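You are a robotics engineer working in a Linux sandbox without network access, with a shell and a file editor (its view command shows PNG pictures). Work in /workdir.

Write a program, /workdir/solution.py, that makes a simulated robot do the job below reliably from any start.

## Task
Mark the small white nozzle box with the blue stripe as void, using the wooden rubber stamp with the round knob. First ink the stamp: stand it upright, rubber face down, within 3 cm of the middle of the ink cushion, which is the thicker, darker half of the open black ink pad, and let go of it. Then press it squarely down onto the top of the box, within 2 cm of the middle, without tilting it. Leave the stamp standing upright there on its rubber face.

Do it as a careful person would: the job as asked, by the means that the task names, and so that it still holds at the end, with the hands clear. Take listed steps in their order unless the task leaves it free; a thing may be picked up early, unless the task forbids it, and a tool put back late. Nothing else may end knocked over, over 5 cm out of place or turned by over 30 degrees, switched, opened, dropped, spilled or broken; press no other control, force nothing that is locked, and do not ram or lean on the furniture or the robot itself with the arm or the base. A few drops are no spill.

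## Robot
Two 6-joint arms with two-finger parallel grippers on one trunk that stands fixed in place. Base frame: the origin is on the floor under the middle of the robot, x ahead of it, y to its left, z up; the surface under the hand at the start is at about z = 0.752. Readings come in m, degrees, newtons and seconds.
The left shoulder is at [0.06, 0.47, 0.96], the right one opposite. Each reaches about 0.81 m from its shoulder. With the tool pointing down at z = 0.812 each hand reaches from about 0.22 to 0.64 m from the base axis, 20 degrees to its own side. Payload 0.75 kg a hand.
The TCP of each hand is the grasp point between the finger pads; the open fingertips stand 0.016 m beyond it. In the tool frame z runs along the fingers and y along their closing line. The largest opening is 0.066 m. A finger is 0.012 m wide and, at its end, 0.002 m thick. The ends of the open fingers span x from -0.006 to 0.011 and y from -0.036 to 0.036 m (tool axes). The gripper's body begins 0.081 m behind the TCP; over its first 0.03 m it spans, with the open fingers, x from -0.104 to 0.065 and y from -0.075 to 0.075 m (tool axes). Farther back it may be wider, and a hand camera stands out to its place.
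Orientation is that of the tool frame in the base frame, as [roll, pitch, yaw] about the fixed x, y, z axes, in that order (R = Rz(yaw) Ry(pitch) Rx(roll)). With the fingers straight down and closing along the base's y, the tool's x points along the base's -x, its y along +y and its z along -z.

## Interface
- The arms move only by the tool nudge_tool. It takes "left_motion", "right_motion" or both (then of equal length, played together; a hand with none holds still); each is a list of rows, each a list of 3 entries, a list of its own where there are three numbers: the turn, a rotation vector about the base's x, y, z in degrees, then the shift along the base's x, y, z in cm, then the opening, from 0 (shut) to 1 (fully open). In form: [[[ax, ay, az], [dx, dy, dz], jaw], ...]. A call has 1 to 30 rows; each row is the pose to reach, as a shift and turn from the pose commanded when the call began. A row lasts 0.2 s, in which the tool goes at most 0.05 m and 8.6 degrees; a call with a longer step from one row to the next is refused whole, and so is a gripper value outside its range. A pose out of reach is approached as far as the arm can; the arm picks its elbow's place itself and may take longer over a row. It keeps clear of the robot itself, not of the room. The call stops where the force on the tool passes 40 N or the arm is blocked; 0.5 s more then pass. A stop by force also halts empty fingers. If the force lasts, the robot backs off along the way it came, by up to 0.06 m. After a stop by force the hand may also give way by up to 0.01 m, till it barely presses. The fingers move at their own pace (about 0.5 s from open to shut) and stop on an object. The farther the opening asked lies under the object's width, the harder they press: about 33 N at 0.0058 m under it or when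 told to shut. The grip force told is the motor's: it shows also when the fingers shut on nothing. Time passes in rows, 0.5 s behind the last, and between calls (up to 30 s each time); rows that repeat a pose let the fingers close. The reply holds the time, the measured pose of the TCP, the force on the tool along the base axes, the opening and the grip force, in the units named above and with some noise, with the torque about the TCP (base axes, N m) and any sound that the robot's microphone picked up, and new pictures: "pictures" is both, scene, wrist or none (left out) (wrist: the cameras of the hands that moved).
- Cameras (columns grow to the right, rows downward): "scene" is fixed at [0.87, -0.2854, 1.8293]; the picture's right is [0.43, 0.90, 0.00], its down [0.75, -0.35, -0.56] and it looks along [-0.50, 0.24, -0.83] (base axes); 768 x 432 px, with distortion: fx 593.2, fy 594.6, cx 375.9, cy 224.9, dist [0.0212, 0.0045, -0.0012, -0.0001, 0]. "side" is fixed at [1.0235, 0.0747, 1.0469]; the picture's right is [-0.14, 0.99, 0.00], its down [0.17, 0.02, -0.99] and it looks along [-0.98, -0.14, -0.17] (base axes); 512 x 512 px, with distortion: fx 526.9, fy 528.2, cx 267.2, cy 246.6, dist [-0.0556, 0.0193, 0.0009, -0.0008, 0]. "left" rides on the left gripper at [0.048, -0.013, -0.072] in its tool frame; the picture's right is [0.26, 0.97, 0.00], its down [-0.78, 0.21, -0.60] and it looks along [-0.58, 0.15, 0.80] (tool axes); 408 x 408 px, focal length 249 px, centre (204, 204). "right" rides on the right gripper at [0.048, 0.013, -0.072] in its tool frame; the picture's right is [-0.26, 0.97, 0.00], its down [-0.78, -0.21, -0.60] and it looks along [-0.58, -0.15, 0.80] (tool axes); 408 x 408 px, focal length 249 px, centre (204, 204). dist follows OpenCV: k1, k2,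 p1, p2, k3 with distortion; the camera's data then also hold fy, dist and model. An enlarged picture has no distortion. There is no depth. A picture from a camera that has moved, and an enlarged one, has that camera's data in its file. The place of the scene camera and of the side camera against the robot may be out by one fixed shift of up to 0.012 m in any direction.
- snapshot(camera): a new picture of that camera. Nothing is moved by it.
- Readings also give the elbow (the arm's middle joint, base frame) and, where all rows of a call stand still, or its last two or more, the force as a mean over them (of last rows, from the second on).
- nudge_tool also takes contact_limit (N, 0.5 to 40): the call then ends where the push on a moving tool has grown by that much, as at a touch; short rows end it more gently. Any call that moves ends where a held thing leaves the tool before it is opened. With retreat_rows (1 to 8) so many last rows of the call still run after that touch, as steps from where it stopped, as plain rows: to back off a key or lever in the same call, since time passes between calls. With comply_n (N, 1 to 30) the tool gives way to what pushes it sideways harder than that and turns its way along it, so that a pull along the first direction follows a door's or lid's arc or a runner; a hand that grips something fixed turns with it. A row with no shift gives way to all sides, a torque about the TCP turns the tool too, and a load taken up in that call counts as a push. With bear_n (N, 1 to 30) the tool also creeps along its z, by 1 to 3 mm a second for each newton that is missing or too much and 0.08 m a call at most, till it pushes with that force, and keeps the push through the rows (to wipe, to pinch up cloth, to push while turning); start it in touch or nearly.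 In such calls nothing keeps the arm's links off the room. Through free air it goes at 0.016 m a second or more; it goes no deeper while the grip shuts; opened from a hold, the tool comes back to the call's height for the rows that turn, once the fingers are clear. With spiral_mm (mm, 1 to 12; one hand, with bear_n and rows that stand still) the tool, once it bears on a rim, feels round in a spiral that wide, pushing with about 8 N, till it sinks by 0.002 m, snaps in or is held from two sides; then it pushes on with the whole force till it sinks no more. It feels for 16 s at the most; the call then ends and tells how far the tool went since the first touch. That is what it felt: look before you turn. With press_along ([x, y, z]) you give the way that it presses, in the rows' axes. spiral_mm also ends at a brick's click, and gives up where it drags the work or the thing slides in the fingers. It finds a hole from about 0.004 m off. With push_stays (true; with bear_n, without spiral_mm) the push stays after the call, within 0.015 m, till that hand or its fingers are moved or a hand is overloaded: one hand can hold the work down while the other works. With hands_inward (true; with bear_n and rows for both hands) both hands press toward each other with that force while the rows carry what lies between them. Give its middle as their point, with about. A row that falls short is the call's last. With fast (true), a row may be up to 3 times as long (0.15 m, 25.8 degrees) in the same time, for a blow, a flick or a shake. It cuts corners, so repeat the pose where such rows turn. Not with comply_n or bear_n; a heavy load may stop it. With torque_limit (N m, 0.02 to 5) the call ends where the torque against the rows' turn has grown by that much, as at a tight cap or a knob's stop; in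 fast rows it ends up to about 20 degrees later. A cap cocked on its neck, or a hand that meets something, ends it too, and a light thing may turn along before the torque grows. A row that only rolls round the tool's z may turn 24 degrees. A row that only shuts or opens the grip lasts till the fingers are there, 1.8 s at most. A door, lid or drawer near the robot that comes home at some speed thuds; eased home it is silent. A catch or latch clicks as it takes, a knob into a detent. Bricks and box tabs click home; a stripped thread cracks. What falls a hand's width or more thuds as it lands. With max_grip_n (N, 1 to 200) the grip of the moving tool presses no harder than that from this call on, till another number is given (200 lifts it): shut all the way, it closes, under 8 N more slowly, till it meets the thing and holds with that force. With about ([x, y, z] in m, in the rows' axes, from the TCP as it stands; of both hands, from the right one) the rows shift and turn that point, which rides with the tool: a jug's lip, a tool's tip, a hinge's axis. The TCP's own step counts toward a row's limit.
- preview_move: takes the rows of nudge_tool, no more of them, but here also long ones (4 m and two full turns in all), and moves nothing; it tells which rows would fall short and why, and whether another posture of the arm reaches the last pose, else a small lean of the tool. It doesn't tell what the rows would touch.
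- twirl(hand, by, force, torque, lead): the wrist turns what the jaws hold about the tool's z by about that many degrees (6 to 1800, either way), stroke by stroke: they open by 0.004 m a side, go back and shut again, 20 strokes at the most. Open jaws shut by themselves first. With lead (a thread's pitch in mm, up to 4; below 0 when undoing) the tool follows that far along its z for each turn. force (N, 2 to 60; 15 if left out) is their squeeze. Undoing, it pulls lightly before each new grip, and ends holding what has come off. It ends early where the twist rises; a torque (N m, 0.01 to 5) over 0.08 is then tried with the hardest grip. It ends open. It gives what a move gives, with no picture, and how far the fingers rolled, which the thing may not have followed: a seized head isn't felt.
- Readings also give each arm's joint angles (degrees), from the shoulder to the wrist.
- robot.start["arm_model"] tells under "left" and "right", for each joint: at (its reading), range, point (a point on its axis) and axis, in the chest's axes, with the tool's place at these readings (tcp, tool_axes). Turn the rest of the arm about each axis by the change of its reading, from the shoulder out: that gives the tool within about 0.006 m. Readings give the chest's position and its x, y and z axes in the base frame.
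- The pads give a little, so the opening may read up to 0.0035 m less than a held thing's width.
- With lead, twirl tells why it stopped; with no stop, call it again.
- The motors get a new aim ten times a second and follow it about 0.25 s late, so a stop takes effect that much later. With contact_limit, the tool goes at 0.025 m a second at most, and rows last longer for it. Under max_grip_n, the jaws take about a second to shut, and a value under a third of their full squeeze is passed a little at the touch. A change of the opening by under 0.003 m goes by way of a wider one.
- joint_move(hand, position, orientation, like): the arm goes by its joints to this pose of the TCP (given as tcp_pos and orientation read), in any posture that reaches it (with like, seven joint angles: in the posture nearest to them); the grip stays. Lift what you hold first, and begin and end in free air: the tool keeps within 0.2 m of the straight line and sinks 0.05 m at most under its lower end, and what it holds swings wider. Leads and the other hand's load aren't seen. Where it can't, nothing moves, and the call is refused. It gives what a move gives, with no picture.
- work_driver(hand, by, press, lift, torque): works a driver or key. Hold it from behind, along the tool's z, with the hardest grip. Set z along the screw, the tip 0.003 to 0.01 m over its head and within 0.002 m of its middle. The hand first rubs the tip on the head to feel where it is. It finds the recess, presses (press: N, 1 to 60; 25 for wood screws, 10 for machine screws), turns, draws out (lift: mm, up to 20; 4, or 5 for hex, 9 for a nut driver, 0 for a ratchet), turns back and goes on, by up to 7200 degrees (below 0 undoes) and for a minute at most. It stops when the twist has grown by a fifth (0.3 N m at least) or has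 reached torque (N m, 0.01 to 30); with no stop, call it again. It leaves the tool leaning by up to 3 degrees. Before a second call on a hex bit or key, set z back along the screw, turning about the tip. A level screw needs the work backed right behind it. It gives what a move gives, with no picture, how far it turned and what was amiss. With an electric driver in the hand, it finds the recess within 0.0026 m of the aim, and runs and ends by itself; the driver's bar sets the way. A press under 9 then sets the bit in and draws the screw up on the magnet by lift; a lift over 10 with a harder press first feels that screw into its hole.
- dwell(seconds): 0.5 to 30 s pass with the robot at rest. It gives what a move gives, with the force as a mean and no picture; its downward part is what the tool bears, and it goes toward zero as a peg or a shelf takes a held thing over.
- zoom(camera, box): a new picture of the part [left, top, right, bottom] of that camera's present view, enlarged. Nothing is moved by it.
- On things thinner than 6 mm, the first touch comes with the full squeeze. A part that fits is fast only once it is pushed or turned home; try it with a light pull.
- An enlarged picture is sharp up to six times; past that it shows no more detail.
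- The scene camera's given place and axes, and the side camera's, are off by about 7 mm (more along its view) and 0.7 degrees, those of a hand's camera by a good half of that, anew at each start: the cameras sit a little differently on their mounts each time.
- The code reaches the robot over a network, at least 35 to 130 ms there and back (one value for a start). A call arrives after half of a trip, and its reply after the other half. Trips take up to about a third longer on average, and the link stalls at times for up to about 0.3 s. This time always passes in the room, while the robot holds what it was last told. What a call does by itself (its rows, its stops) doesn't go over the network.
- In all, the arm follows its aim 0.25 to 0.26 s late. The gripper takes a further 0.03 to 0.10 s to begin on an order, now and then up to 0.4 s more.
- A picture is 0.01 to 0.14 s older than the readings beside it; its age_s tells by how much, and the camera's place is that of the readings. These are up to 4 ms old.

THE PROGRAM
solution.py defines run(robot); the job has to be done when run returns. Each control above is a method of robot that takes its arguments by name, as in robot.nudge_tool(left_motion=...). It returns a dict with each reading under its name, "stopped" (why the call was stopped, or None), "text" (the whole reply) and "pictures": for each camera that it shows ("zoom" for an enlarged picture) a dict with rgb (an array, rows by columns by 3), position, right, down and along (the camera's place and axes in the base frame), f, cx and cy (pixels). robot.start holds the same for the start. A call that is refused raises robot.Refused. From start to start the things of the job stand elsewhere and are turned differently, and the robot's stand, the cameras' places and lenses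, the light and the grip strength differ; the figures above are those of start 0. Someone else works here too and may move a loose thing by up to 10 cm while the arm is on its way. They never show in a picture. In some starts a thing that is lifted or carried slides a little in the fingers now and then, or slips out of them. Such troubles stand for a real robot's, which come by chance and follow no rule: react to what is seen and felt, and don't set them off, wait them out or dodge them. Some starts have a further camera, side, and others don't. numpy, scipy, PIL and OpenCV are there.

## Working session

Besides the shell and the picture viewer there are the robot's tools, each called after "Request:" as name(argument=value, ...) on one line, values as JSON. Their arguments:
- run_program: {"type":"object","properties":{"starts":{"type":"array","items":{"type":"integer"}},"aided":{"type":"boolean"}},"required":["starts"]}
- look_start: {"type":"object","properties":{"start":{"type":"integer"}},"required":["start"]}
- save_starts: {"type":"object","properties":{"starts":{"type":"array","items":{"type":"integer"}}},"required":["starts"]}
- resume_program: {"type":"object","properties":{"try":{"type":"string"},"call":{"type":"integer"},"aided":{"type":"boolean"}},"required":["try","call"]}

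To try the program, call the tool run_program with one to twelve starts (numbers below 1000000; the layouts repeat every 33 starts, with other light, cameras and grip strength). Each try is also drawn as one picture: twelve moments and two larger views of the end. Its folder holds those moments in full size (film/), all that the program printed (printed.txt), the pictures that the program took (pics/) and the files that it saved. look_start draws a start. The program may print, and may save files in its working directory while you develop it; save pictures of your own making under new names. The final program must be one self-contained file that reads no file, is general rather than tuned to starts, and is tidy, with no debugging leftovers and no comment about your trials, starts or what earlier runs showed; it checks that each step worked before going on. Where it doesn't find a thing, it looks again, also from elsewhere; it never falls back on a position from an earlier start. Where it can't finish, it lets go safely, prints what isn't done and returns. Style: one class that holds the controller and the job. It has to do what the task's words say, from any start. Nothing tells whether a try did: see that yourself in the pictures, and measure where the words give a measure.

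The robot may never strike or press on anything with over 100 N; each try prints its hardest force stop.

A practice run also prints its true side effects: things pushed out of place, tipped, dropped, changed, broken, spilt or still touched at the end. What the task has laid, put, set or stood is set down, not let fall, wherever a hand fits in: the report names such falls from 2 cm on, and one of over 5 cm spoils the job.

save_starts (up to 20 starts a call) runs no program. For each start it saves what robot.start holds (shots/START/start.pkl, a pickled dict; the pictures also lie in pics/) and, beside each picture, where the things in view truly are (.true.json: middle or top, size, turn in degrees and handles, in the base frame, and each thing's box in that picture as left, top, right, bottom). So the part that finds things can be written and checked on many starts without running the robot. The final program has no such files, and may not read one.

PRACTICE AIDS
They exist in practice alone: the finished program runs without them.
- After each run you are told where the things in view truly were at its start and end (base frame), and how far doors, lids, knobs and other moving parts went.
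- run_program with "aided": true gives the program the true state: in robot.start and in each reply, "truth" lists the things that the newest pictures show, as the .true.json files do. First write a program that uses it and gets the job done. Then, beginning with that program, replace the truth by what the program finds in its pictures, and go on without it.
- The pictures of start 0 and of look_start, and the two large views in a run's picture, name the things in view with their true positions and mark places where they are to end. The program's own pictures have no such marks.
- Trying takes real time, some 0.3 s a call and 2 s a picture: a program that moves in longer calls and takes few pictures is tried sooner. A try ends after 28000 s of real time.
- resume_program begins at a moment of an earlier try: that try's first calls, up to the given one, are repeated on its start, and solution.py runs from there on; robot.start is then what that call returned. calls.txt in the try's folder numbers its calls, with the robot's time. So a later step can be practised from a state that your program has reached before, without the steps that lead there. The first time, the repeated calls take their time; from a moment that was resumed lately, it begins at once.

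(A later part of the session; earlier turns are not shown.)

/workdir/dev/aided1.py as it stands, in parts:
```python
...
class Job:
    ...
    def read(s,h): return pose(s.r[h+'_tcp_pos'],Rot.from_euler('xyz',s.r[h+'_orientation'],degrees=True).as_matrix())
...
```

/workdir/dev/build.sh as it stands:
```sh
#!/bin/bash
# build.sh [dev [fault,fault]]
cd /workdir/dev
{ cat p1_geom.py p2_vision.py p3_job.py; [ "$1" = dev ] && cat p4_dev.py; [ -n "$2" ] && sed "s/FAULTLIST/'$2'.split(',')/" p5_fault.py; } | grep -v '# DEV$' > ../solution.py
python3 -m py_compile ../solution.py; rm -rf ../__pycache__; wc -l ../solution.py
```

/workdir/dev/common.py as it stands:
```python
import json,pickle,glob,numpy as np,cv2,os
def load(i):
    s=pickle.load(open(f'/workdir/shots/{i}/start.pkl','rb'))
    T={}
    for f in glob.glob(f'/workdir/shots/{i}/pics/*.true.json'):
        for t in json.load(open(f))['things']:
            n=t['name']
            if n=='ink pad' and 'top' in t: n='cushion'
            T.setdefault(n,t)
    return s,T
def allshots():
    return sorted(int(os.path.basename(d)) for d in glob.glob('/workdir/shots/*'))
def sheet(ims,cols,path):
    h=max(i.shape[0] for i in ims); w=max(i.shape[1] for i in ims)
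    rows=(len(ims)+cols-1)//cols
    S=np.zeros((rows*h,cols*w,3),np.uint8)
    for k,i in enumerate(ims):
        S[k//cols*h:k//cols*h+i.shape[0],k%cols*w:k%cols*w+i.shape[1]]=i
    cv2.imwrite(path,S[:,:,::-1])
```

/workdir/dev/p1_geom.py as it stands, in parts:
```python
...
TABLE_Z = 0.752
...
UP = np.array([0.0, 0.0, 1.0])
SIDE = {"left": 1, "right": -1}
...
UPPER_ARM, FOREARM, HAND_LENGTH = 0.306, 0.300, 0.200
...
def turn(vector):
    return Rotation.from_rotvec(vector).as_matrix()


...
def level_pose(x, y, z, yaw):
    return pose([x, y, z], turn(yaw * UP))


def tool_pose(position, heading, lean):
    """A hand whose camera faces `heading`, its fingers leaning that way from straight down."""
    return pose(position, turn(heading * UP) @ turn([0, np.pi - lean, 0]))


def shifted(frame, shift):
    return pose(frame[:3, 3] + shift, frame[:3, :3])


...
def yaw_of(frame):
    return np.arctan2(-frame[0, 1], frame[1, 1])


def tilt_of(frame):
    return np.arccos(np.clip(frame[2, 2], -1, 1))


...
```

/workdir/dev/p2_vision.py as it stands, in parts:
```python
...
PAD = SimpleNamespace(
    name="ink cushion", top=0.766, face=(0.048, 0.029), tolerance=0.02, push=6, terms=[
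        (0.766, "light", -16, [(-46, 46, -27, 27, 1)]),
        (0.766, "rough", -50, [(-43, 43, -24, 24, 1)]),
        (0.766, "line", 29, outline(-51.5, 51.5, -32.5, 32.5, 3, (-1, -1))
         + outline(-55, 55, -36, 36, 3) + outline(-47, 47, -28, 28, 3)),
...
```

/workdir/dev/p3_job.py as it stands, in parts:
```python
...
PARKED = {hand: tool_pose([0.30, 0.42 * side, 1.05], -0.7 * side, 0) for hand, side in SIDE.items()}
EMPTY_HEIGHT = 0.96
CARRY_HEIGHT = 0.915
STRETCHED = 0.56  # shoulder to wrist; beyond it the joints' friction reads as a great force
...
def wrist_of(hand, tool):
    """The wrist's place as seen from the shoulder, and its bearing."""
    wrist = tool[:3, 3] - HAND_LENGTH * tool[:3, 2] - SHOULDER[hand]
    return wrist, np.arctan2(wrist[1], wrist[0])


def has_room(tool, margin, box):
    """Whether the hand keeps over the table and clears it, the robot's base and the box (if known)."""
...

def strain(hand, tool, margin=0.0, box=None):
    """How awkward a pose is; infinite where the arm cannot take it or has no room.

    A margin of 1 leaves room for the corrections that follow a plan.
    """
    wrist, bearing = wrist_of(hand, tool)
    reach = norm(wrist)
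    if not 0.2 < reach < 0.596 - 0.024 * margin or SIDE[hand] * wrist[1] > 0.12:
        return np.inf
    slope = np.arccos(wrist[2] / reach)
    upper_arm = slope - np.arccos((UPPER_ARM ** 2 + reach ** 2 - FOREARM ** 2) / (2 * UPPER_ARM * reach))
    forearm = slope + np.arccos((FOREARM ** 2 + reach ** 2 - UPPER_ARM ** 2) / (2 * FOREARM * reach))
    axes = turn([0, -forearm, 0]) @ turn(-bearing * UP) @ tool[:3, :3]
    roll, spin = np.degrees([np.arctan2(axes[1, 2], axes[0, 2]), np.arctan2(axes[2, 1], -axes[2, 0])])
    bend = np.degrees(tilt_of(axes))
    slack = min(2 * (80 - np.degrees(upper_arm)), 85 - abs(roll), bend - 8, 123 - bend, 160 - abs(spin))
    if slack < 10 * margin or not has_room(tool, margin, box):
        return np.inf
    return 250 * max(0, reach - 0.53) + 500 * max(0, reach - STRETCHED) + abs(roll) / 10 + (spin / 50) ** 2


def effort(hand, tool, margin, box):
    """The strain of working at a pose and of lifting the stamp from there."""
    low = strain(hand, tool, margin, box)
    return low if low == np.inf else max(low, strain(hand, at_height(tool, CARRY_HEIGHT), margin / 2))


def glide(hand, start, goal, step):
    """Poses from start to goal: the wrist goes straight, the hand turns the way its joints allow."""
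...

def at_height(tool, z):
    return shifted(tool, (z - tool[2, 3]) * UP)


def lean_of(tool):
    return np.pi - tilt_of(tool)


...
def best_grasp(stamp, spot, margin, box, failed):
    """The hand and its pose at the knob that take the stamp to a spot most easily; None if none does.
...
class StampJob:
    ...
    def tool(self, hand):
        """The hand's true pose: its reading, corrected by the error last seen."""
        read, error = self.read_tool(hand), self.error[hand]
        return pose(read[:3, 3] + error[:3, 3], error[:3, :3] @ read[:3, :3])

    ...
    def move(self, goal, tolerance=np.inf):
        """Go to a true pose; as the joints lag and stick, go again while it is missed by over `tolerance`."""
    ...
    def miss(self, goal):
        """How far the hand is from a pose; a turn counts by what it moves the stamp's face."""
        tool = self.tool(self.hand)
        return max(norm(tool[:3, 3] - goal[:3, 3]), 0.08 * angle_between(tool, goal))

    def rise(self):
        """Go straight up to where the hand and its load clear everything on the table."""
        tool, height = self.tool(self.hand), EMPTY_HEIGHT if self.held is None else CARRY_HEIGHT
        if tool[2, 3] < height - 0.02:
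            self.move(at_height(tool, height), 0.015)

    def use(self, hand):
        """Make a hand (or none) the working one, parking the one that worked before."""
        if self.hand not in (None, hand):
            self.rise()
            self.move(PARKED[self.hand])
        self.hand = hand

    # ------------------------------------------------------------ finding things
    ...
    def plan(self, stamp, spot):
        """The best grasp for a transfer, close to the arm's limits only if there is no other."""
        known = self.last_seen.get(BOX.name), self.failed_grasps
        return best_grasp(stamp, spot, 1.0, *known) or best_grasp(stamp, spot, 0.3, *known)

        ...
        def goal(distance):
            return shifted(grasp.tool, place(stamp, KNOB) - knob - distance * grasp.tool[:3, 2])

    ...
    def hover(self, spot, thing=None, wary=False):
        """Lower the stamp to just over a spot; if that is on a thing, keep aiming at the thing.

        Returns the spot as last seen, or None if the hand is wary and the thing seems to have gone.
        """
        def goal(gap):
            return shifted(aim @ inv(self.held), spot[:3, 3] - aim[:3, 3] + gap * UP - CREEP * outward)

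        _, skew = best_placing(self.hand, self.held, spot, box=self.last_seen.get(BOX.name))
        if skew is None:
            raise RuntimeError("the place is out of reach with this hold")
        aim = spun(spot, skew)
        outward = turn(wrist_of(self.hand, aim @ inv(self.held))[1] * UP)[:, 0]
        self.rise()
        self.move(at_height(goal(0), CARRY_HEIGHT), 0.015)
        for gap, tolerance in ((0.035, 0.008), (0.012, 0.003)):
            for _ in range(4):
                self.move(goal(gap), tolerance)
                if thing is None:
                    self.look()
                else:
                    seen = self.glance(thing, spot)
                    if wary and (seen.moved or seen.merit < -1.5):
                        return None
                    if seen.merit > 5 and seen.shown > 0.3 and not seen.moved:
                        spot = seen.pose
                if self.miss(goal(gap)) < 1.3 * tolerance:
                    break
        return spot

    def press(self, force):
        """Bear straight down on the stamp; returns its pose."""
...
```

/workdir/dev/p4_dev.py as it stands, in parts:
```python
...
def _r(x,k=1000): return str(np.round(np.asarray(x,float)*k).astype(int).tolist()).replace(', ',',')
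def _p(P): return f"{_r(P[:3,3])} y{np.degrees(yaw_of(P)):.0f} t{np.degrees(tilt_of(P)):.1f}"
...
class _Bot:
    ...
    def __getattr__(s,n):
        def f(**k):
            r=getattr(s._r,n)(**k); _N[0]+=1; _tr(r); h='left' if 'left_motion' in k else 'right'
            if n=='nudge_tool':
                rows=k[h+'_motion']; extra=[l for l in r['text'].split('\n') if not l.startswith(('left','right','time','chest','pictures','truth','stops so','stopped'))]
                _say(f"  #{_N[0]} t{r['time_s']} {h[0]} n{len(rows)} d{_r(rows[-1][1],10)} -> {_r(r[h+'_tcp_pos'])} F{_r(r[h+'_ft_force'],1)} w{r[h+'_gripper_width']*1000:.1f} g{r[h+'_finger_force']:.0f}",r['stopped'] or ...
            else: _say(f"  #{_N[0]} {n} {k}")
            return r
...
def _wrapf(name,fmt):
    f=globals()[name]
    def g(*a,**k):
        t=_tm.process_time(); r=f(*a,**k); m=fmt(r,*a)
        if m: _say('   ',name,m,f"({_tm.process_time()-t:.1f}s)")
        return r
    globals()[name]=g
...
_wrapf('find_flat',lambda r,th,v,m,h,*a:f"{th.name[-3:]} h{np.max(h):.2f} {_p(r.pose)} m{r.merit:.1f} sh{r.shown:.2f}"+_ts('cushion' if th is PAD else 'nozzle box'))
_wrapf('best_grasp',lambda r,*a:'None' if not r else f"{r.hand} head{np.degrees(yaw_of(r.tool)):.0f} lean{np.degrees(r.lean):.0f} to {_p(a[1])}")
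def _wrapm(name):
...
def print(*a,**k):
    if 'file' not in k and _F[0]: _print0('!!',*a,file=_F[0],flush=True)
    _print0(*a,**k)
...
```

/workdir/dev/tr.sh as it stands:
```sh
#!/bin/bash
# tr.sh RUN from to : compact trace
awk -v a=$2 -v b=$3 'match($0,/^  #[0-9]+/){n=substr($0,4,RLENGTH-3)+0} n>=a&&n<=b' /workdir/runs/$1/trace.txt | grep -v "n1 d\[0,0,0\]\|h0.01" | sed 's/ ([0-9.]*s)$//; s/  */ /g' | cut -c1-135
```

```bash
cd /workdir; dev/tr.sh 021_start275 17 40 | head -50; echo ...; dev/tr.sh 021_start275 62 80 | head -60
```

```text
 #17 t45.7 l n4 d[3,-2,25] -> [430,78,905] F[-4,0,-8] w27.7 g33 
SET_DOWN
HOVER
 #18 t50.4 l n20 d[206,-74,1] -> [639,4,923] F[-27,24,-1] w27.7 g33 
 #19 t51.8 l n4 d[-3,0,-16] -> [634,0,904] F[12,-12,3] w27.7 g33 
 #20 t53.9 l n7 d[2,3,-62] -> [634,4,851] F[0,-2,4] w27.7 g33 
 #21 t55.1 l n3 d[1,-1,-9] -> [633,5,836] F[-25,22,4] w27.7 g33 
 view9 l grid 19 err [1,0,-3] [-1,3,1]
 fit_stamp [631,8,769] y172 t1.8 ov0.86 sh0.58 TRUE [637,15,809] y-9.0 t2
 #23 t58.0 l n4 d[1,-5,17] -> [635,2,844] F[-20,16,0] w27.7 g33 
 #24 t59.2 l n3 d[-1,-2,9] -> [635,1,844] F[10,-7,-3] w27.7 g33 
 #25 t60.5 l n3 d[-1,-1,8] -> [633,0,843] F[26,-23,-8] w27.7 g33 
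 #26 t61.7 l n3 d[0,0,10] -> [634,0,851] F[11,-8,-8] w27.7 g33 
 view10 l grid 21 err [1,0,-3] [-1,3,1]
 fit_stamp [633,1,784] y171 t0.4 ov0.86 sh0.58 TRUE [638,9,825] y-10.0 t0
 fit_stamp [637,0,784] y172 t6.1 ov0.86 sh0.62 TRUE [638,9,825] y-10.0 t0
 fit_stamp [625,8,786] y169 t10.8 ov0.86 sh0.52 TRUE [638,9,825] y-10.0 t0
 fit_stamp [644,-3,785] y172 t14.1 ov0.83 sh0.68 TRUE [638,9,825] y-10.0 t0
 fit_stamp [619,12,789] y167 t20.0 ov0.85 sh0.49 TRUE [638,9,825] y-10.0 t0
 fit_stamp [653,-6,789] y169 t24.7 ov0.79 sh0.78 TRUE [638,9,825] y-10.0 t0
 fit_stamp [612,18,793] y165 t30.4 ov0.80 sh0.47 TRUE [638,9,825] y-10.0 t0
 fit_stamp [660,-13,794] y161 t35.3 ov0.73 sh0.87 TRUE [638,9,825] y-10.0 t0
 fit_stamp [601,27,800] y165 t42.8 ov0.76 sh0.41 TRUE [638,9,825] y-10.0 t0
 fit_stamp [659,-12,797] y160 t39.6 ov0.71 sh0.86 TRUE [638,9,825] y-10.0 t0
 fit_stamp [596,30,802] y164 t47.4 ov0.74 sh0.38 TRUE [638,9,825] y-10.0 t0
 #28 t70.0 l n4 d[0,0,-21] -> [636,-2,856] F[13,-10,1] w27.7 g33 
 #29 t71.5 l n4 d[-2,2,-26] -> [634,0,837] F[-10,10,4] w27.7 g33 
 #30 t72.7 l n3 d[0,0,-7] -> [633,1,826] F[-18,16,3] w27.7 g33 
 #31 t73.9 l n3 d[1,-1,4] -> [634,0,830] F[-20,19,4] w27.7 g33 
 view11 l grid 18 err [1,-1,-3] [-1,3,1]
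 fit_stamp [633,0,762] y172 t0.4 ov0.86 sh0.58 TRUE [638,9,803] y-9.0 t0
 fit_stamp [638,-1,762] y173 t6.7 ov0.86 sh0.63 TRUE [638,9,803] y-9.0 t0
 fit_stamp [625,6,764] y170 t11.0 ov0.86 sh0.52 TRUE [638,9,803] y-9.0 t0
 fit_stamp [644,-4,763] y173 t14.7 ov0.83 sh0.69 TRUE [638,9,803] y-9.0 t0
 fit_stamp [619,11,768] y167 t19.7 ov0.84 sh0.49 TRUE [638,9,803] y-9.0 t0
 fit_stamp [653,-7,767] y169 t25.2 ov0.79 sh0.78 TRUE [638,9,803] y-9.0 t0
 fit_stamp [611,17,772] y166 t30.2 ov0.79 sh0.46 TRUE [638,9,803] y-9.0 t0
 fit_stamp [660,-13,773] y162 t35.6 ov0.73 sh0.88 TRUE [638,9,803] y-9.0 t0
 fit_stamp [601,26,778] y164 t42.8 ov0.76 sh0.42 TRUE [638,9,803] y-9.0 t0
 fit_stamp [661,-16,776] y160 t41.0 ov0.66 sh0.86 TRUE [638,9,803] y-9.0 t0
 fit_stamp [596,30,781] y164 t48.4 ov0.74 sh0.39 TRUE [638,9,803] y-9.0 t0
PRESS
 #33 t86.2 l n15 d[0,0,0] -> [636,-2,818] F[-17,16,11] w27.6 g33 {'bear_n': 5, 'press_along': [0, 0, -1]}
 view12 l grid None err [1,-1,-3] [-1,3,1]
 fit_stamp [635,-2,750] y171 t0.8 ov0.87 sh0.58 TRUE [640,7,791] y-9.0 t0
LET_GO
 #35 t89.1 l n3 d[0,0,0] -> [634,-1,808] F[-12,11,5] w66.1 g0 {'max_grip_n': 200}
 #36 t90.9 l n6 d[-45,36,40] -> [588,38,824] F[11,-16,-10] w66.1 g0 
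 #37 t92.4 l n4 d[1,-3,24] -> [590,34,848] F[12,-17,-10] w66.1 g0 
 #38 t94.4 l n7 d[0,0,115] -> [591,30,958] F[-3,2,-9] w66.1 g0 
...
 #62 t175.0 r n5 d[1,2,35] -> [655,1,917] F[-4,-3,-9] w26.1 g34 
STAMP_ON ink cushion
FIND_AGAIN ink cushion
 #63 t181.5 r n29 d[-357,-152,0] -> [299,-148,954] F[12,8,-6] w26.1 g33 
 #64 t183.1 r n5 d[-1,-2,-36] -> [298,-152,930] F[1,1,4] w26.1 g33 
 view22 r grid None err [-11,2,-4] [-2,-2,1]
 fit_stamp [292,-154,865] y71 t1.8 ov0.91 sh0.53 TRUE [292,-159,897] y70.0 t1
 find_flat ion h0.13 [360,43,766] y-70 t0.0 m6.2 sh0.89 TRUE [353,-1,766] y112.0 tNone
 #66 t188.8 r n25 d[11,242,-10] -> [334,28,918] F[-3,-13,5] w26.1 g33 
 #67 t189.6 r n13 d[-25,61,1] -> [335,28,918] F[-3,-13,6] w26.1 g33 
 #68 t190.4 r n13 d[-26,61,1] -> [334,29,917] F[-4,-12,5] w26.1 g33 
 #69 t191.3 r n13 d[-25,60,2] -> [335,30,917] F[-3,-12,5] w26.1 g32 
 view23 r grid 49 err [-12,-3,-8] [-2,-2,2]
 fit_stamp [321,21,845] y16 t3.4 ov0.65 sh0.68 TRUE [323,27,889] y13.0 t3
 fit_stamp [325,28,842] y16 t6.3 ov0.64 sh0.71 TRUE [323,27,889] y13.0 t3
 fit_stamp [318,14,847] y16 t12.4 ov0.66 sh0.65 TRUE [323,27,889] y13.0 t3
 fit_stamp [328,32,841] y14 t12.4 ov0.62 sh0.76 TRUE [323,27,889] y13.0 t3
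 fit_stamp [312,4,851] y19 t25.2 ov0.66 sh0.59 TRUE [323,27,889] y13.0 t3
 fit_stamp [345,46,853] y22 t33.9 ov0.59 sh0.88 TRUE [323,27,889] y13.0 t3
 fit_stamp [307,-6,856] y22 t35.6 ov0.64 sh0.52 TRUE [323,27,889] y13.0 t3
 fit_stamp [349,51,858] y26 t43.1 ov0.58 sh0.86 TRUE [323,27,889] y13.0 t3
 fit_stamp [304,-12,858] y26 t41.8 ov0.60 sh0.48 TRUE [323,27,889] y13.0 t3
 fit_stamp [351,59,866] y28 t52.4 ov0.60 sh0.82 TRUE [323,27,889] y13.0 t3
 fit_stamp [306,-23,872] y35 t58.9 ov0.55 sh0.78 TRUE [323,27,889] y13.0 t3
 find_flat ion h0.13 [465,-8,766] y-175 t0.0 m1.3 sh0.05 TRUE [353,-1,766] y112.0 tNone
 #71 t199.7 r n14 d[-114,115,6] -> [335,32,917] F[-2,-6,4] w26.1 g33 
 #72 t200.5 r n14 d[-115,114,6] -> [335,32,917] F[-3,-6,3] w26.1 g33 
 #73 t201.5 r n14 d[-115,113,6] -> [335,32,917] F[-2,-8,3] w26.1 g33 
 #74 t202.3 r n13 d[-115,113,6] -> [335,32,917] F[-2,-7,3] w26.1 g33 
 view24 r grid 57 err [-13,-2,-9] [-2,-2,2]
 fit_stamp [322,26,844] y16 t2.1 ov0.65 sh0.69 TRUE [324,29,889] y13.0 t3
 fit_stamp [325,30,843] y15 t5.9 ov0.64 sh0.72 TRUE [324,29,889] y13.0 t3
 fit_stamp [317,16,848] y17 t13.4 ov0.66 sh0.65 TRUE [324,29,889] y13.0 t3
 fit_stamp [327,34,842] y14 t12.6 ov0.63 sh0.76 TRUE [324,29,889] y13.0 t3
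 fit_stamp [312,6,851] y19 t25.7 ov0.66 sh0.59 TRUE [324,29,889] y13.0 t3
 fit_stamp [345,49,852] y23 t33.9 ov0.59 sh0.88 TRUE [324,29,889] y13.0 t3
 fit_stamp [305,-4,856] y23 t35.7 ov0.64 sh0.50 TRUE [324,29,889] y13.0 t3
 fit_stamp [349,55,857] y25 t42.1 ov0.58 sh0.86 TRUE [324,29,889] y13.0 t3
 fit_stamp [305,-8,858] y25 t40.3 ov0.62 sh0.49 TRUE [324,29,889] y13.0 t3
 fit_stamp [351,61,867] y29 t53.1 ov0.60 sh0.82 TRUE [324,29,889] y13.0 t3
 fit_stamp [306,-21,872] y35 t59.5 ov0.56 sh0.77 TRUE [324,29,889] y13.0 t3
 find_flat ion h0.13 [480,-5,766] y-175 t0.0 m1.5 sh0.05 TRUE [353,-1,766] y112.0 tNone
 #76 t212.1 r n16 d[-84,-178,6] -> [335,32,917] F[0,-4,2] w26.1 g33 
 #77 t212.9 r n16 d[-84,-178,7] -> [335,33,918] F[-1,4,0] w26.1 g33 
 #78 t216.8 r n16 d[-84,-179,6] -> [250,-145,919] F[11,9,-8] w26.1 g32 
 view25 r grid None err [-12,-3,-8] [-2,-2,2]
 fit_stamp [238,-153,850] y76 t1.9 ov0.92 sh0.64 TRUE [242,-154,887] y76.0 t3
 find_flat ion h0.13 [336,10,766] y-90 t0.0 m3.5 sh0.10 TRUE [353,-1,766] y112.0 tNone
 #80 t223.1 r n30 d[31,191,4] -> [314,19,926] F[-4,-14,2] w26.1 g34 
```

```bash
cd /workdir; dev/tr.sh 021_start275 120 175 | grep -v best_grasp | head -90
```

```text
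 #120 t296.2 r n22 d[-196,-400,93] -> [418,-296,1028] F[1,-1,-1] w66.4 g0 stopped in row 22 (right hand): the arm was blocked; the comm
!! Setback: the right hand was stopped in row 22 (right hand): the arm was blocked; the commanded pose is now the measured one
ADVANCE
LET_GO
SEEK_FLAT ink cushion
 #121 t297.6 r n16 d[-81,293,-62] -> [405,-250,1020] F[-9,-6,-2] w66.4 g0 
 #122 t299.2 r n14 d[-69,247,-54] -> [383,-164,1002] F[-12,-12,-6] w66.4 g0 
 #123 t300.7 r n10 d[-46,161,-36] -> [370,-115,991] F[-7,-8,0] w66.4 g0 
 #124 t301.9 r n8 d[-34,112,-24] -> [362,-82,983] F[-11,-17,-6] w66.4 g0 
 view35 r grid 110 err [-5,-8,-4] [-3,-3,0]
 find_stamp [626,-5,751] y-8 t0.1 ov0.88 sh1.00 TRUE [629,1,791] y-10.0 t0
 find_flat ion h0.15 [348,-8,766] y110 t0.0 m15.2 sh0.96 TRUE [353,-1,766] y112.0 tNone
SEEK_STAMP
 #126 t307.6 r n10 d[148,65,-20] -> [428,-46,971] F[-14,-16,-3] w66.4 g0 
 #127 t308.9 r n6 d[82,29,-8] -> [467,-29,965] F[-14,-17,-2] w66.4 g0 
 #128 t309.9 r n4 d[43,12,-1] -> [487,-22,963] F[-15,-18,-4] w66.4 g0 
 #129 t310.7 r n4 d[24,5,0] -> [489,-20,963] F[-17,-19,-6] w66.4 g0 
 view36 r grid 88 err [-8,-5,-6] [-3,-2,0]
 find_stamp [625,-5,752] y170 t0.2 ov0.91 sh1.00 TRUE [629,1,791] y-10.0 t0
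RELAY
FREE_SPOTS
 #131 t315.2 r n22 d[-181,-395,93] -> [465,-74,961] F[15,17,0] w66.4 g0 
 #132 t320.0 l n21 d[11,-417,-94] -> [314,2,956] F[-13,26,-6] w66.1 g0 
 view37 l grid 57 err [-3,-1,0] [0,3,1]
 #134 t326.7 l n21 d[-11,418,94] -> [306,418,1052] F[10,-3,3] w66.1 g0 
 #135 t328.2 r n11 d[-146,81,4] -> [417,-47,979] F[-13,-16,-6] w66.4 g0 
 #136 t329.4 r n9 d[-98,52,-13] -> [391,-30,977] F[-13,-18,-6] w66.4 g0 
 #137 t330.6 r n8 d[-72,36,-11] -> [368,-17,973] F[-12,-21,-6] w66.4 g0 
 #138 t331.7 r n7 d[-50,22,-7] -> [356,-11,972] F[-13,-22,-6] w66.4 g0 
 view38 r grid 93 err [-5,-8,-6] [-3,-3,-1]
PICK
 #140 t340.7 r n13 d[225,-46,-6] -> [366,-9,966] F[3,7,3] w66.4 g0 
 #141 t341.7 r n13 d[215,-48,-89] -> [385,-10,947] F[13,20,3] w66.4 g0 
 #142 t342.7 r n12 d[196,-46,-70] -> [395,-10,938] F[15,22,1] w66.4 g0 
 #143 t343.8 r n11 d[185,-46,-61] -> [407,-12,934] F[13,19,2] w66.4 g0 
 #144 t344.8 r n11 d[174,-45,-57] -> [418,-13,929] F[15,21,0] w66.4 g0 
 view39 r grid 88 err [-8,-6,-6] [-3,-2,0]
 fit_stamp [626,-5,751] y170 t0.2 ov0.84 sh0.41 TRUE [629,1,791] y-10.0 t0
 #146 t347.6 r n10 d[165,-44,-53] -> [431,-15,926] F[13,18,1] w66.4 g0 
 #147 t348.6 r n10 d[153,-43,-50] -> [442,-16,922] F[14,17,0] w66.4 g0 
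 #148 t349.6 r n9 d[141,-41,-45] -> [456,-19,919] F[13,17,-1] w66.4 g0 
 #149 t350.5 r n8 d[128,-39,-42] -> [461,-19,918] F[11,12,0] w66.4 g0 
 view40 r grid 73 err [-10,-5,-6] [-3,-2,1]
 fit_stamp [624,-5,752] y170 t0.2 ov0.90 sh0.80 TRUE [629,1,791] y-10.0 t0
 #151 t353.2 r n8 d[123,-41,-41] -> [468,-20,919] F[11,13,1] w66.4 g0 
 #152 t354.2 r n8 d[116,-40,-41] -> [474,-22,917] F[10,12,1] w66.4 g0 
 #153 t355.0 r n8 d[110,-39,-40] -> [480,-22,917] F[9,10,2] w66.4 g0 
 #154 t355.8 r n8 d[104,-38,-40] -> [485,-23,917] F[7,8,3] w66.4 g0 
 view41 r grid 72 err [-11,-3,-7] [-3,-1,1]
 fit_stamp [624,-5,752] y171 t0.3 ov0.91 sh1.00 TRUE [629,1,791] y-10.0 t0
 #156 t358.4 r n7 d[100,-39,-40] -> [493,-25,918] F[5,6,4] w66.4 g0 
 #157 t359.3 r n7 d[92,-37,-41] -> [498,-26,919] F[3,5,5] w66.4 g0 
 #158 t360.1 r n7 d[87,-35,-41] -> [503,-27,918] F[3,4,6] w66.4 g0 
 #159 t361.0 r n7 d[82,-34,-40] -> [508,-29,914] F[1,2,5] w66.4 g0 
 view42 r grid 60 err [-11,-2,-7] [-3,-1,1]
 fit_stamp [625,-5,752] y171 t0.7 ov0.92 sh1.00 TRUE [629,1,791] y-10.0 t0
!! Setback: the hand does not get to the knob
ADVANCE
LET_GO
 #161 t364.4 r n5 d[0,0,54] -> [507,-31,936] F[-1,0,-9] w66.4 g0 
 #162 t365.9 r n4 d[1,2,31] -> [510,-28,967] F[3,1,-8] w66.4 g0 
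SEEK_FLAT ink cushion
 #163 t367.1 r n14 d[-171,22,1] -> [482,-19,970] F[-2,-1,-9] w66.4 g0 
 #164 t368.7 r n12 d[-143,13,-3] -> [425,-6,991] F[-12,-18,-6] w66.4 g0 
 #165 t370.0 r n9 d[-86,0,-24] -> [396,-3,986] F[-13,-20,-6] w66.4 g0 
 #166 t371.0 r n7 d[-57,-3,-18] -> [380,-1,981] F[-13,-21,-7] w66.4 g0 
 view43 r grid 104 err [-6,-7,-6] [-3,-3,-1]
 find_stamp [625,-5,752] y171 t0.1 ov0.82 sh0.39 TRUE [629,1,791] y-10.0 t0
 find_flat ion h0.15 [348,-8,766] y110 t0.0 m13.2 sh0.33 TRUE [353,-1,766] y112.0 tNone
 #168 t378.6 r n21 d[-74,-412,75] -> [366,-62,978] F[14,19,4] w66.4 g0 
 #169 zoom {'camera': 'scene', 'box': [121, 49, 768, 432]}
 view44 scene (435, 768, 3)
 find_stamp None
 find_flat ion h0.50 [360,10,766] y110 t0.0 m24.8 sh1.00 TRUE [353,-1,766] y112.0 tNone
 find_stamp None
 find_flat ion h0.50 [360,10,766] y110 t0.0 m24.3 sh1.00 TRUE [353,-1,766] y112.0 tNone
 #170 t384.3 r n6 d[-39,60,-12] -> [359,-55,983] F[-5,-7,-5] w66.4 g0 
 #171 t385.4 r n5 d[-33,52,-17] -> [349,-39,986] F[-10,-16,-4] w66.4 g0 
 #172 t386.4 r n5 d[-23,36,-20] -> [341,-28,980] F[-9,-17,-3] w66.4 g0 
 #173 t387.4 r n5 d[-15,26,-14] -> [338,-19,976] F[-11,-20,-5] w66.4 g0 
 view45 r grid 93 err [-5,-7,-6] [-3,-3,0]
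 find_stamp None
 find_flat ion h0.15 [348,-8,766] y110 t0.0 m21.5 sh0.99 TRUE [353,-1,766] y112.0 tNone
SEEK_STAMP
 #175 t391.1 r n10 d[173,1,-9] -> [416,-14,969] F[-13,-17,-3] w66.4 g0 
```

```bash
cd /workdir/dev; cat > t_j.py <<'E'
from common import *
from p3_job import *
s,T=load(0)
print([(j['at'],j['range']) for j in s['arm_model']['right']['joints']] if 'joints' in s['arm_model']['right'] else s['arm_model']['right'])
def J(hand,tool):
    wrist, bearing = wrist_of(hand, tool); reach = norm(wrist); slope = np.arccos(wrist[2] / reach)
    upper_arm = slope - np.arccos(min(1,(UPPER_ARM ** 2 + reach ** 2 - FOREARM ** 2) / (2 * UPPER_ARM * reach)))
    forearm = slope + np.arccos(min(1,(FOREARM ** 2 + reach ** 2 - UPPER_ARM ** 2) / (2 * FOREARM * reach)))
    axes = turn([0, -forearm, 0]) @ turn(-bearing * UP) @ tool[:3, :3]
    roll, spin = np.degrees([np.arctan2(axes[1, 2], axes[0, 2]), np.arctan2(axes[2, 1], -axes[2, 0])])
    return np.round([reach*1000,np.degrees(bearing),np.degrees(upper_arm),np.degrees(forearm),roll,np.degrees(tilt_of(axes)),spin]).astype(int)
if __name__=='__main__':
    V=pickle.load(open('../runs/021_start275/views.pkl','rb'))
    for k in range(20,46):
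        v=V[k]
        if v.tool is not None: print(k,v.cam[0],np.round(v.tool[:3,3],2),'head',round(np.degrees(yaw_of(v.tool))),'lean',round(np.degrees(lean_of(v.tool))),J(v.cam,v.tool))
E
OMP_NUM_THREADS=1 python3 t_j.py; ./tr.sh 021_start275 80 120 | grep "#" | head -50
```

```text
{'at': [51.0, 11.97, 0.0, 75.1, 0.11, 93.68, 50.88], 'range': [[-175.0, 175.0], [-104.0, 70.0], [0.0, 0.0], [2.0, 178.0], [-175.0, 175.0], [-105.0, 126.0], [-175.0, 175.0]], 'point': [[0.06, -0.47, -0.0481], [0.06, -0.47, 0.0], [0.06, -0.47, 0.0], [0.1358, -0.3764, 0.2811], [0.2615, -0.2212, 0.2914], [0.3244, -0.1435, 0.2965], [0.3233, -0.1445, 0.1918]], 'axis': [[0.0, 0.0, 1.0], [-0.7772, 0.6293, 0.0], [0.0, 0.0, 0.0], [-0.7772, 0.6293, 0.0], [0.6285, 0.7761, 0.0512], [-0.7772, 0.6292, 0.0019], [-0.0097, -0.0089, -0.9999]], 'slides': [False, False, False, False, False, False, False], 'tcp': [0.3225, -0.1453, 0.0968], 'tool_axes': [[-1.0, -0.0013, 0.009], [-0.0014, 1.0, -0.0089], [-0.0089, -0.0089, -0.9999]]}
20 r [0.64 0.   0.81] head 40 lean 55 [586  39  79 108   2  16  -2]
21 r [0.64 0.   0.81] head 39 lean 55 [587  39  79 108   2  17  -2]
22 r [ 0.29 -0.15  0.93] head 119 lean 55 [ 361   30   25  132   63   67 -127]
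23 r [0.32 0.03 0.91] head 63 lean 53 [ 410   62   33  128 -134    1  133]
24 r [0.32 0.03 0.91] head 63 lean 53 [ 412   63   34  128 -122    1  121]
25 r [ 0.24 -0.15  0.91] head 125 lean 56 [ 339   34   24  136   64   67 -129]
26 r [0.3  0.02 0.91] head 63 lean 53 [ 394   63   30  129 -178    2  178]
27 r [0.64 0.01 0.85] head 38 lean 55 [587  40  75 104  -9  22   7]
28 r [0.64 0.   0.82] head 38 lean 55 [582  40  76 109 -11  16   9]
29 r [ 0.63 -0.    0.81] head 38 lean 56 [576  40  76 112 -13  13  11]
30 r [ 0.63 -0.    0.81] head 39 lean 55 [576  40  75 112 -13  14  11]
31 r [ 0.63 -0.    0.81] head 39 lean 55 [576  40  75 111 -13  14  11]
32 r [ 0.63 -0.    0.81] head 39 lean 55 [574  40  75 112 -13  13  11]
33 r [ 0.34 -0.03  0.97] head 54 lean 8 [561  60  47  91  -8  88   6]
34 r [ 0.5  -0.02  0.96] head 43 lean 30 [555  48  49  96  -8  55   6]
35 r [ 0.36 -0.09  0.98] head 49 lean 9 [519  56  34  97  -9  80   8]
36 r [ 0.48 -0.02  0.96] head 39 lean 28 [552  49  47  96  -9  58  13]
37 l [0.31 0.   0.96] head -60 lean 0 [568 -62  49  91   0  90  -2]
38 r [ 0.35 -0.02  0.97] head 53 lean 12 [549  61  44  94  -9  79   8]
39 r [ 0.41 -0.02  0.92] head 50 lean 22 [520  55  43 105 -10  55   8]
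40 r [ 0.45 -0.02  0.91] head 47 lean 32 [505  51  43 110 -10  39   8]
41 r [ 0.47 -0.03  0.91] head 46 lean 38 [497  49  43 113 -11  30   9]
42 r [ 0.5  -0.03  0.91] head 45 lean 43 [491  46  44 115 -11  22   9]
43 r [ 0.37 -0.01  0.97] head 52 lean 16 [553  59  44  92  -9  75   8]
45 r [ 0.33 -0.03  0.97] head 56 lean 14 [524  62  37  98  -9  72   8]
 #80 t223.1 r n30 d[31,191,4] -> [314,19,926] F[-4,-14,2] w26.1 g34 
 #81 t224.1 r n17 d[-34,26,-2] -> [317,20,924] F[-5,-15,2] w26.1 g33 
 #82 t224.9 r n17 d[-37,25,-1] -> [318,20,924] F[-6,-14,2] w26.1 g33 
 #83 t225.8 r n17 d[-38,25,-1] -> [319,22,925] F[2,-18,3] w26.1 g33 
 #85 t240.1 r n25 d[334,-17,0] -> [653,8,920] F[-27,-22,-1] w26.1 g33 
 #86 t242.2 r n7 d[0,-3,-63] -> [652,6,862] F[6,4,5] w26.1 g34 
 #88 t245.4 r n5 d[-1,-4,-31] -> [650,2,831] F[6,4,5] w26.1 g33 
 #89 t246.6 r n3 d[1,0,-1] -> [650,2,830] F[4,3,4] w26.1 g33 
 #90 t247.9 r n3 d[1,0,0] -> [650,2,830] F[2,2,3] w26.1 g33 
 #91 t249.1 r n3 d[1,0,0] -> [650,2,829] F[2,1,3] w26.1 g33 
 #93 t251.5 r n3 d[1,0,1] -> [650,1,828] F[1,0,4] w26.1 g33 
 #94 t252.8 r n3 d[1,0,2] -> [650,1,828] F[0,-2,4] w26.1 g33 
 #95 t254.0 r n3 d[1,1,2] -> [646,-2,819] F[25,19,-4] w26.1 g33 
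 #96 t254.8 r n3 d[5,3,11] -> [646,-2,819] F[24,20,-4] w26.1 g33 
 #98 t257.1 r n3 d[5,4,11] -> [646,-2,819] F[22,17,-4] w26.1 g33 
 #99 t258.0 r n3 d[5,4,11] -> [644,-2,819] F[3,2,-5] w26.1 g32 
 #100 t258.8 r n3 d[7,4,11] -> [644,-2,819] F[4,4,-4] w26.1 g33 
 #101 t259.6 r n3 d[7,4,11] -> [643,-2,819] F[5,5,-4] w26.1 g33 
 #103 t262.0 r n3 d[8,4,11] -> [643,-2,819] F[4,4,-5] w26.1 g33 
 #104 t262.9 r n3 d[8,3,11] -> [643,-2,819] F[5,4,-4] w26.1 g33 
 #105 t263.7 r n3 d[8,3,11] -> [643,-2,819] F[5,4,-4] w26.1 g33 
 #106 t264.5 r n3 d[8,3,11] -> [643,-2,819] F[4,5,-4] w26.1 g34 
 #108 t267.6 r n15 d[0,0,0] -> [642,-2,819] F[27,22,-8] w26.1 g33 {'bear_n': 5, 'press_along': [0, 0, -1]}
 #110 t270.2 r n3 d[0,0,0] -> [642,-2,819] F[22,18,-7] w66.4 g0 {'max_grip_n': 200}
 #111 t271.8 r n5 d[-46,-34,40] -> [600,-33,858] F[18,15,-7] w66.4 g0 
 #112 t273.9 r n7 d[0,0,109] -> [598,-28,951] F[0,0,-8] w66.4 g0 
 #113 t276.1 r n8 d[2,-5,16] -> [599,-32,1008] F[-20,-17,-4] w66.4 g0 
 #114 t277.5 r n4 d[1,-1,-41] -> [599,-30,967] F[6,6,5] w66.4 g0 
 #115 t281.6 r n17 d[-259,22,0] -> [349,-18,971] F[-12,-21,-8] w66.4 g0 
 #117 t286.5 r n11 d[164,-1,-6] -> [472,-10,971] F[3,4,6] w66.4 g0 
 #118 t288.1 r n5 d[42,-9,-5] -> [504,-15,963] F[-12,-12,0] w66.4 g0 
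 #120 t296.2 r n22 d[-196,-400,93] -> [418,-296,1028] F[1,-1,-1] w66.4 g0 stopped in row 22 (right hand): the arm was blocked; the comm
```

```bash
cd /workdir/dev; cat > t_sing.py <<'E'
from t_j import *
rs=np.random.RandomState(0); h='right'
def rand(L,z):
    while 1:
        p=[rs.uniform(.2,.68),rs.uniform(-.5,.15),z]; t=tool_pose(p,rs.uniform(-3.1,3.1),np.radians(L))
        if strain(h,t,.8)<25: return t
def bad(path):
    A=np.array([J(h,t) for t in path]); return (A[:,5].min()<8 or abs(A[:,4]).max()>110), A[:,0].max()>594, abs(A[:,6]).max()>170, A[:,5].max()>126
for L in (0,25,37,43,49,55,61):
    R=[]
    for i in range(150):
        a,b=rand(L,.915),rand(L,.915); P=glide(h,a,b,.03); m=P[len(P)//2]; r=list(bad(P))
        for l in(.5,):
            via=tool_pose(m[:3,3],yaw_of(m),min(l,np.radians(L))); r+=bad(glide(h,a,via,.03)+glide(h,via,b,.03))
            via=shifted(via,HAND_LENGTH*(via[:3,2]-m[:3,2])*[1,1,0]); r+=bad(glide(h,a,via,.03)+glide(h,via,b,.03))
        R.append(r)
    print(L,np.sum(R,0).reshape(-1,4).tolist())
E
OMP_NUM_THREADS=1 python3 t_sing.py | tail -7
```

```text
0 [[0, 0, 0, 0], [0, 0, 0, 0], [0, 0, 0, 0]]
25 [[0, 0, 0, 0], [0, 0, 0, 0], [0, 0, 0, 0]]
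37 [[0, 0, 0, 0], [0, 0, 0, 0], [0, 0, 0, 0]]
43 [[19, 0, 0, 0], [0, 1, 0, 0], [0, 0, 0, 0]]
49 [[43, 0, 4, 0], [0, 1, 0, 0], [0, 0, 0, 0]]
55 [[64, 0, 13, 0], [0, 2, 0, 0], [0, 0, 0, 0]]
61 [[62, 0, 37, 0], [0, 4, 0, 0], [0, 0, 0, 0]]
```

```bash
cd /workdir; grep -n "passed its\|^!!" runs/021_start278/trace.txt | cut -c1-110; n=$(grep -B30 "did not come" runs/021_start278/trace.txt | grep -o "^  #[0-9]*" | tail -1 | tr -d ' #'); dev/tr.sh 021_start278 $((n-62)) $n | grep "#\|^[A-Z]\|find_flat" | awk 'NR<22 || NR%4==0' | head -40; grep -c "" runs/021_start278/trace.txt; dev/tr.sh 021_start278 300 320 | grep "#\|^[A-Z]\|find_"
```

```text
41:  #19 t52.2 r n4 d[-1,0,-15] -> [637,4,889] F[-25,-23,0] w27.3 g29 stopped in row 4 (right hand): the force
42:  #20 t53.5 r n4 d[3,-1,25] -> [638,4,886] F[6,4,1] w27.3 g29 stopped in row 4 (right hand): the force on t
146:  #61 t156.4 r n30 d[-132,-397,-4] -> [640,5,928] F[-22,-18,-2] w26.9 g29 stopped in row 2 (right hand): t
237:!! Setback: the stamp did not come to rest on the ink cushion
641:!! calls 320 views 76 cpu 144
 #50 t141.4 r n5 d[36,31,-37] -> [607,-16,830] F[-23,-14,5] w66.2 g0 
 #51 t142.5 r n3 d[3,1,8] -> [608,-16,831] F[-9,-6,3] w66.2 g0 
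 #52 t143.7 r n3 d[1,1,6] -> [610,-17,832] F[-15,-11,1] w66.2 g0 
 #54 t146.4 r n4 d[27,21,-18] -> [639,4,823] F[-26,-22,6] w66.2 g0 
 #55 t147.6 r n3 d[-2,0,-9] -> [639,3,815] F[-26,-22,6] w66.2 g0 
 #57 t150.3 r n3 d[0,0,0] -> [638,4,815] F[-23,-20,5] w27.0 g29 {'max_grip_n': 200}
 #59 t153.9 r n9 d[0,0,103] -> [637,3,882] F[-2,-3,-10] w27.0 g29 
 #60 t155.5 r n5 d[2,0,36] -> [640,7,922] F[29,24,-3] w27.0 g30 
STAMP_ON ink cushion
FIND_AGAIN ink cushion
 #61 t156.4 r n30 d[-132,-397,-4] -> [640,5,928] F[-22,-18,-2] w26.9 g29 stopped in row 2 (right hand): the force on the tool passed it
 #62 t163.0 r n30 d[-132,-395,-10] -> [504,-386,928] F[-19,4,0] w26.9 g29 
 #63 t164.6 r n5 d[-9,-32,-1] -> [497,-418,927] F[-15,5,1] w26.9 g29 
 find_flat ion h0.13 [279,-203,766] y-115 t0.0 m5.9 sh1.00 TRUE [283,-201,766] y-117.0 tNone
HOVER ink cushion
 #65 t171.7 r n30 d[-4,130,-9] -> [592,-286,903] F[12,1,-8] w26.9 g29 
 #66 t172.5 r n15 d[-211,78,-3] -> [592,-286,903] F[14,2,-7] w26.9 g29 
 #67 t173.5 r n25 d[-310,77,11] -> [592,-286,905] F[15,7,-8] w26.9 g29 
 #68 t174.6 r n25 d[-310,76,10] -> [591,-288,904] F[17,4,-6] w26.9 g29 
 #69 t175.6 r n25 d[-309,78,10] -> [591,-288,904] F[12,5,-8] w26.9 g30 
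 #70 t176.5 r n25 d[-309,79,-42] -> [592,-290,904] F[13,4,-8] w26.9 g29 
 #73 t179.5 r n25 d[-310,85,-42] -> [592,-297,904] F[15,6,-5] w26.9 g29 
 #77 t185.0 r n25 d[-310,93,-42] -> [593,-303,904] F[15,4,-6] w26.9 g29 
 #81 t190.0 r n25 d[-315,100,-41] -> [592,-308,903] F[15,4,-6] w26.9 g29 
 #85 t195.0 r n25 d[-315,104,-42] -> [592,-314,903] F[11,5,-8] w26.9 g29 
 find_flat ion h0.13 [147,-335,766] y-0 t0.0 m0.0 sh0.00 TRUE [283,-201,766] y-117.0 tNone
 #93 t204.2 r n26 d[-314,118,-62] -> [591,-327,900] F[13,3,-9] w26.9 g29 
 #97 t209.3 r n26 d[-314,122,-62] -> [590,-330,899] F[13,4,-8] w26.9 g29 
 #101 t214.3 r n26 d[-313,127,-61] -> [589,-336,898] F[16,4,-5] w26.9 g29 
 #105 t219.5 r n26 d[-311,131,-59] -> [588,-341,897] F[15,5,-6] w26.9 g29 
 find_flat ion h0.13 [147,-335,766] y-0 t0.0 m0.0 sh0.00 TRUE [283,-201,766] y-117.0 tNone
SET_DOWN
641
 find_flat box h0.13 [471,-383,802] y-115 t0.0 m6.4 sh0.31 TRUE [475,-378,777] y-112.0 t0
 #301 t548.8 r n8 d[9,-3,-35] -> [458,-377,910] F[-2,-1,3] w28.0 g28 
 #302 t549.6 r n8 d[9,-3,-35] -> [458,-376,909] F[-2,-1,4] w28.0 g29 
 #303 t550.4 r n8 d[9,-5,-34] -> [458,-376,909] F[-2,0,4] w28.0 g29 
 #304 t551.1 r n8 d[9,-5,-34] -> [458,-375,909] F[-2,1,4] w28.0 g29 
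 find_flat box h0.13 [471,-383,802] y-115 t0.0 m5.8 sh0.31 TRUE [475,-378,777] y-112.0 t0
 #306 t554.5 r n8 d[9,-6,-33] -> [458,-373,908] F[-2,0,4] w28.0 g28 
 #307 t555.3 r n8 d[10,-7,-32] -> [458,-373,908] F[-3,-1,4] w28.0 g28 
 #308 t556.1 r n8 d[10,-7,-32] -> [458,-372,907] F[-2,0,4] w28.0 g29 
 #309 t556.9 r n8 d[10,-8,-32] -> [458,-371,907] F[3,2,5] w28.0 g30 
 find_flat box h0.13 [471,-380,802] y-110 t0.0 m5.4 sh0.30 TRUE [475,-378,777] y-112.0 t0
PRESS
 #311 t562.8 r n15 d[0,0,0] -> [462,-370,863] F[3,1,17] w28.0 g28 {'bear_n': 12, 'press_along': [0, 0, -1]}
LET_GO
 #313 t565.8 r n3 d[0,0,0] -> [459,-369,855] F[2,0,3] w65.8 g0 {'max_grip_n': 200}
 #314 t567.4 r n5 d[-6,4,70] -> [447,-369,907] F[-2,-1,-9] w65.8 g0 
 #315 t569.0 r n5 d[0,0,57] -> [450,-368,964] F[-1,0,-10] w65.8 g0 
SEEK_STAMP
 #316 t569.9 r n5 d[34,18,0] -> [459,-364,976] F[-16,-4,-6] w65.8 g0 
 #317 t570.9 r n5 d[24,14,-12] -> [467,-362,974] F[-18,-5,-5] w65.8 g0 
 #318 t571.9 r n5 d[17,11,-10] -> [472,-360,971] F[-18,-5,-7] w65.8 g0 
 find_stamp [462,-372,802] y46 t0.1 ov0.90 sh1.00 TRUE [467,-369,841] y45.0 t0
 find_flat box h0.12 [471,-381,802] y-110 t0.0 m8.0 sh0.42 TRUE [475,-378,777] y-112.0 t0
LET_GO
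 #320 t577.0 r n11 d[-173,-59,84] -> [468,-359,965] F[16,6,3] w65.8 g0 
```

```bash
cd /workdir; cp dev/p3_job.py dev/p3_v3.py; python3 - <<'E'
p='dev/p3_job.py'; s=open(p).read()
def rep(a,b):
    global s
    assert s.count(a)==1,(a,s.count(a)); s=s.replace(a,b)
i=s.index("def strain("); j=s.index("def effort(")
s=s[:i]+'''def posture_of(hand, tool):
    """The wrist's reach, and the angles in degrees that a pose asks of the upper arm and the wrist's joints."""
    wrist, bearing = wrist_of(hand, tool)
    reach = norm(wrist)
    links = np.array([UPPER_ARM, FOREARM])
    bends = np.arccos(np.clip((links ** 2 + reach ** 2 - links[::-1] ** 2) / (2 * links * reach), -1, 1))
    upper_arm, forearm = np.arccos(wrist[2] / reach) + bends * [-1, 1]
    axes = turn([0, -forearm, 0]) @ turn(-bearing * UP) @ tool[:3, :3]
    roll, spin = np.arctan2(axes[1, 2], axes[0, 2]), np.arctan2(axes[2, 1], -axes[2, 0])
    return reach, *np.degrees([upper_arm, roll, tilt_of(axes), spin])


def strain(hand, tool, margin=0.0, box=None):
    """How awkward a pose is; infinite where the arm cannot take it or has no room.

    A margin of 1 leaves room for the corrections that follow a plan.
    """
    wrist, _ = wrist_of(hand, tool)
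    if not 0.2 < norm(wrist) < 0.596 - 0.024 * margin or SIDE[hand] * wrist[1] > 0.12:
        return np.inf
    reach, upper_arm, roll, bend, spin = posture_of(hand, tool)
    slack = min(2 * (80 - upper_arm), 85 - abs(roll), bend - 8, 123 - bend, 160 - abs(spin))
    if slack < 10 * margin or not has_room(tool, margin, box):
        return np.inf
    return 250 * max(0, reach - 0.53) + 500 * max(0, reach - STRETCHED) + abs(roll) / 10 + (spin / 50) ** 2


'''+s[j:]
rep('''def at_height(tool, z):''','''def detour(hand, start, goal):
    """A halfway pose with less lean if a glide would all but straighten the wrist, which may flip it over."""
    path = glide(hand, start, goal, 0.02)
    postures = [posture_of(hand, tool) for tool in path]
    if all(abs(roll) < 95 and bend > 12 for _, _, roll, bend, _ in postures[1:-1]):
        return None
    halfway = path[len(path) // 2]
    via = tool_pose(halfway[:3, 3], yaw_of(halfway), min(lean_of(halfway), 0.5))
    return shifted(via, HAND_LENGTH * (via[:3, 2] - halfway[:3, 2]) * [1, 1, 0])


def at_height(tool, z):''')
rep('''    def use(self, hand):
        """Make a hand (or none) the working one, parking the one that worked before."""
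        if self.hand not in (None, hand):
            self.rise()
            self.move(PARKED[self.hand])
        self.hand = hand
''','''    def unflip(self):
        """If the wrist has flipped over, where its joints soon meet their stops, set it right in free air."""
        if abs(self.readings[f"{self.hand}_joint angles"][4]) > 120:
            parked = PARKED[self.hand]
            self.readings = self.robot.joint_move(
                hand=self.hand, position=parked[:3, 3].tolist(), like=self.robot.start[f"{self.hand}_joint angles"],
                orientation=Rotation.from_matrix(parked[:3, :3]).as_euler("xyz", degrees=True).tolist())

    def travel(self, goal):
        """Rise and go across to a pose high over the table."""
        for _ in range(2):
            self.rise()
            self.unflip()
            via = detour(self.hand, self.tool(self.hand), goal)
            if via is not None:
                self.move(via)
            self.move(goal, 0.02)
            if self.miss(goal) < 0.04:
                return
        raise RuntimeError(f"the {self.hand} hand does not get across")

    def use(self, hand):
        """Make a hand (or none) the working one, parking the one that worked before."""
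        if self.hand not in (None, hand):
            self.travel(PARKED[self.hand])
        self.hand = hand
''')
rep('''                self.rise()
                self.move(goal, 0.02)
                return True''','''                self.travel(goal)
                return True''')
rep('''        self.rise()
        self.move(at_height(goal(0.10), EMPTY_HEIGHT))
''','''        self.travel(at_height(goal(0.10), EMPTY_HEIGHT))
''')
rep('''        self.rise()
        self.move(at_height(goal(0), CARRY_HEIGHT), 0.015)
''','''        self.travel(at_height(goal(0), CARRY_HEIGHT))
''')
rep('''                if self.miss(goal(gap)) < 1.3 * tolerance:
                    break
''','''                if self.miss(goal(gap)) < 1.3 * tolerance:
                    break
            if self.miss(goal(gap)) > tolerance + 0.012:
                raise RuntimeError("the stamp does not get over its place")
''')
open(p,'w').write(s)
p='dev/p4_dev.py'; s=open(p).read()
rep('''g{r[h+'_finger_force']:.0f}",''','''g{r[h+'_finger_force']:.0f} J{_r(r[h+'_joint angles'][4:],1)}",''')
rep("_wrapf('best_grasp'","_wrapf('detour',lambda r,*a:None if r is None else _p(r)); _wrapf('best_grasp'")
open(p,'w').write(s)
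E
cd dev; cat > t_pre.py <<'E'
from common import *
from p3_job import *
# are the travel goals (pre-grasp high pose, retreat) reachable for planned grasps?
rs=np.random.RandomState(1); R=[]
for i in range(60):
    r=rs.uniform(.22,.64); a=rs.uniform(-.9,.7); S=level_pose(max(r*np.cos(a),.2),r*np.sin(a),TABLE_Z,0); C=level_pose(rs.uniform(.28,.6),rs.uniform(-.25,.1),PAD.top,rs.uniform(0,6))
    g=best_grasp(S,C,1,None,[])
    if not g: continue
    pre=shifted(g.tool,-.1*g.tool[:3,2]); 
    R.append([np.degrees(g.lean)]+[x for t in(pre,at_height(pre,EMPTY_HEIGHT)) for x in np.array(posture_of(g.hand,t))*[1000,1,1,1,1]])
R=np.array(R); print(len(R)); print(np.round(R.min(0))); print(np.round(R.max(0)))
E
OMP_NUM_THREADS=1 python3 t_pre.py; cd ..; dev/build.sh dev far
```

```text
55
[   0.  246.   -3.  -76.   11. -148.  277.   -8.  -49.   19. -143.]
[ 61. 536.  52.  78.  96. 146. 552.  45.  49. 106. 143.]
1269 ../solution.py
```

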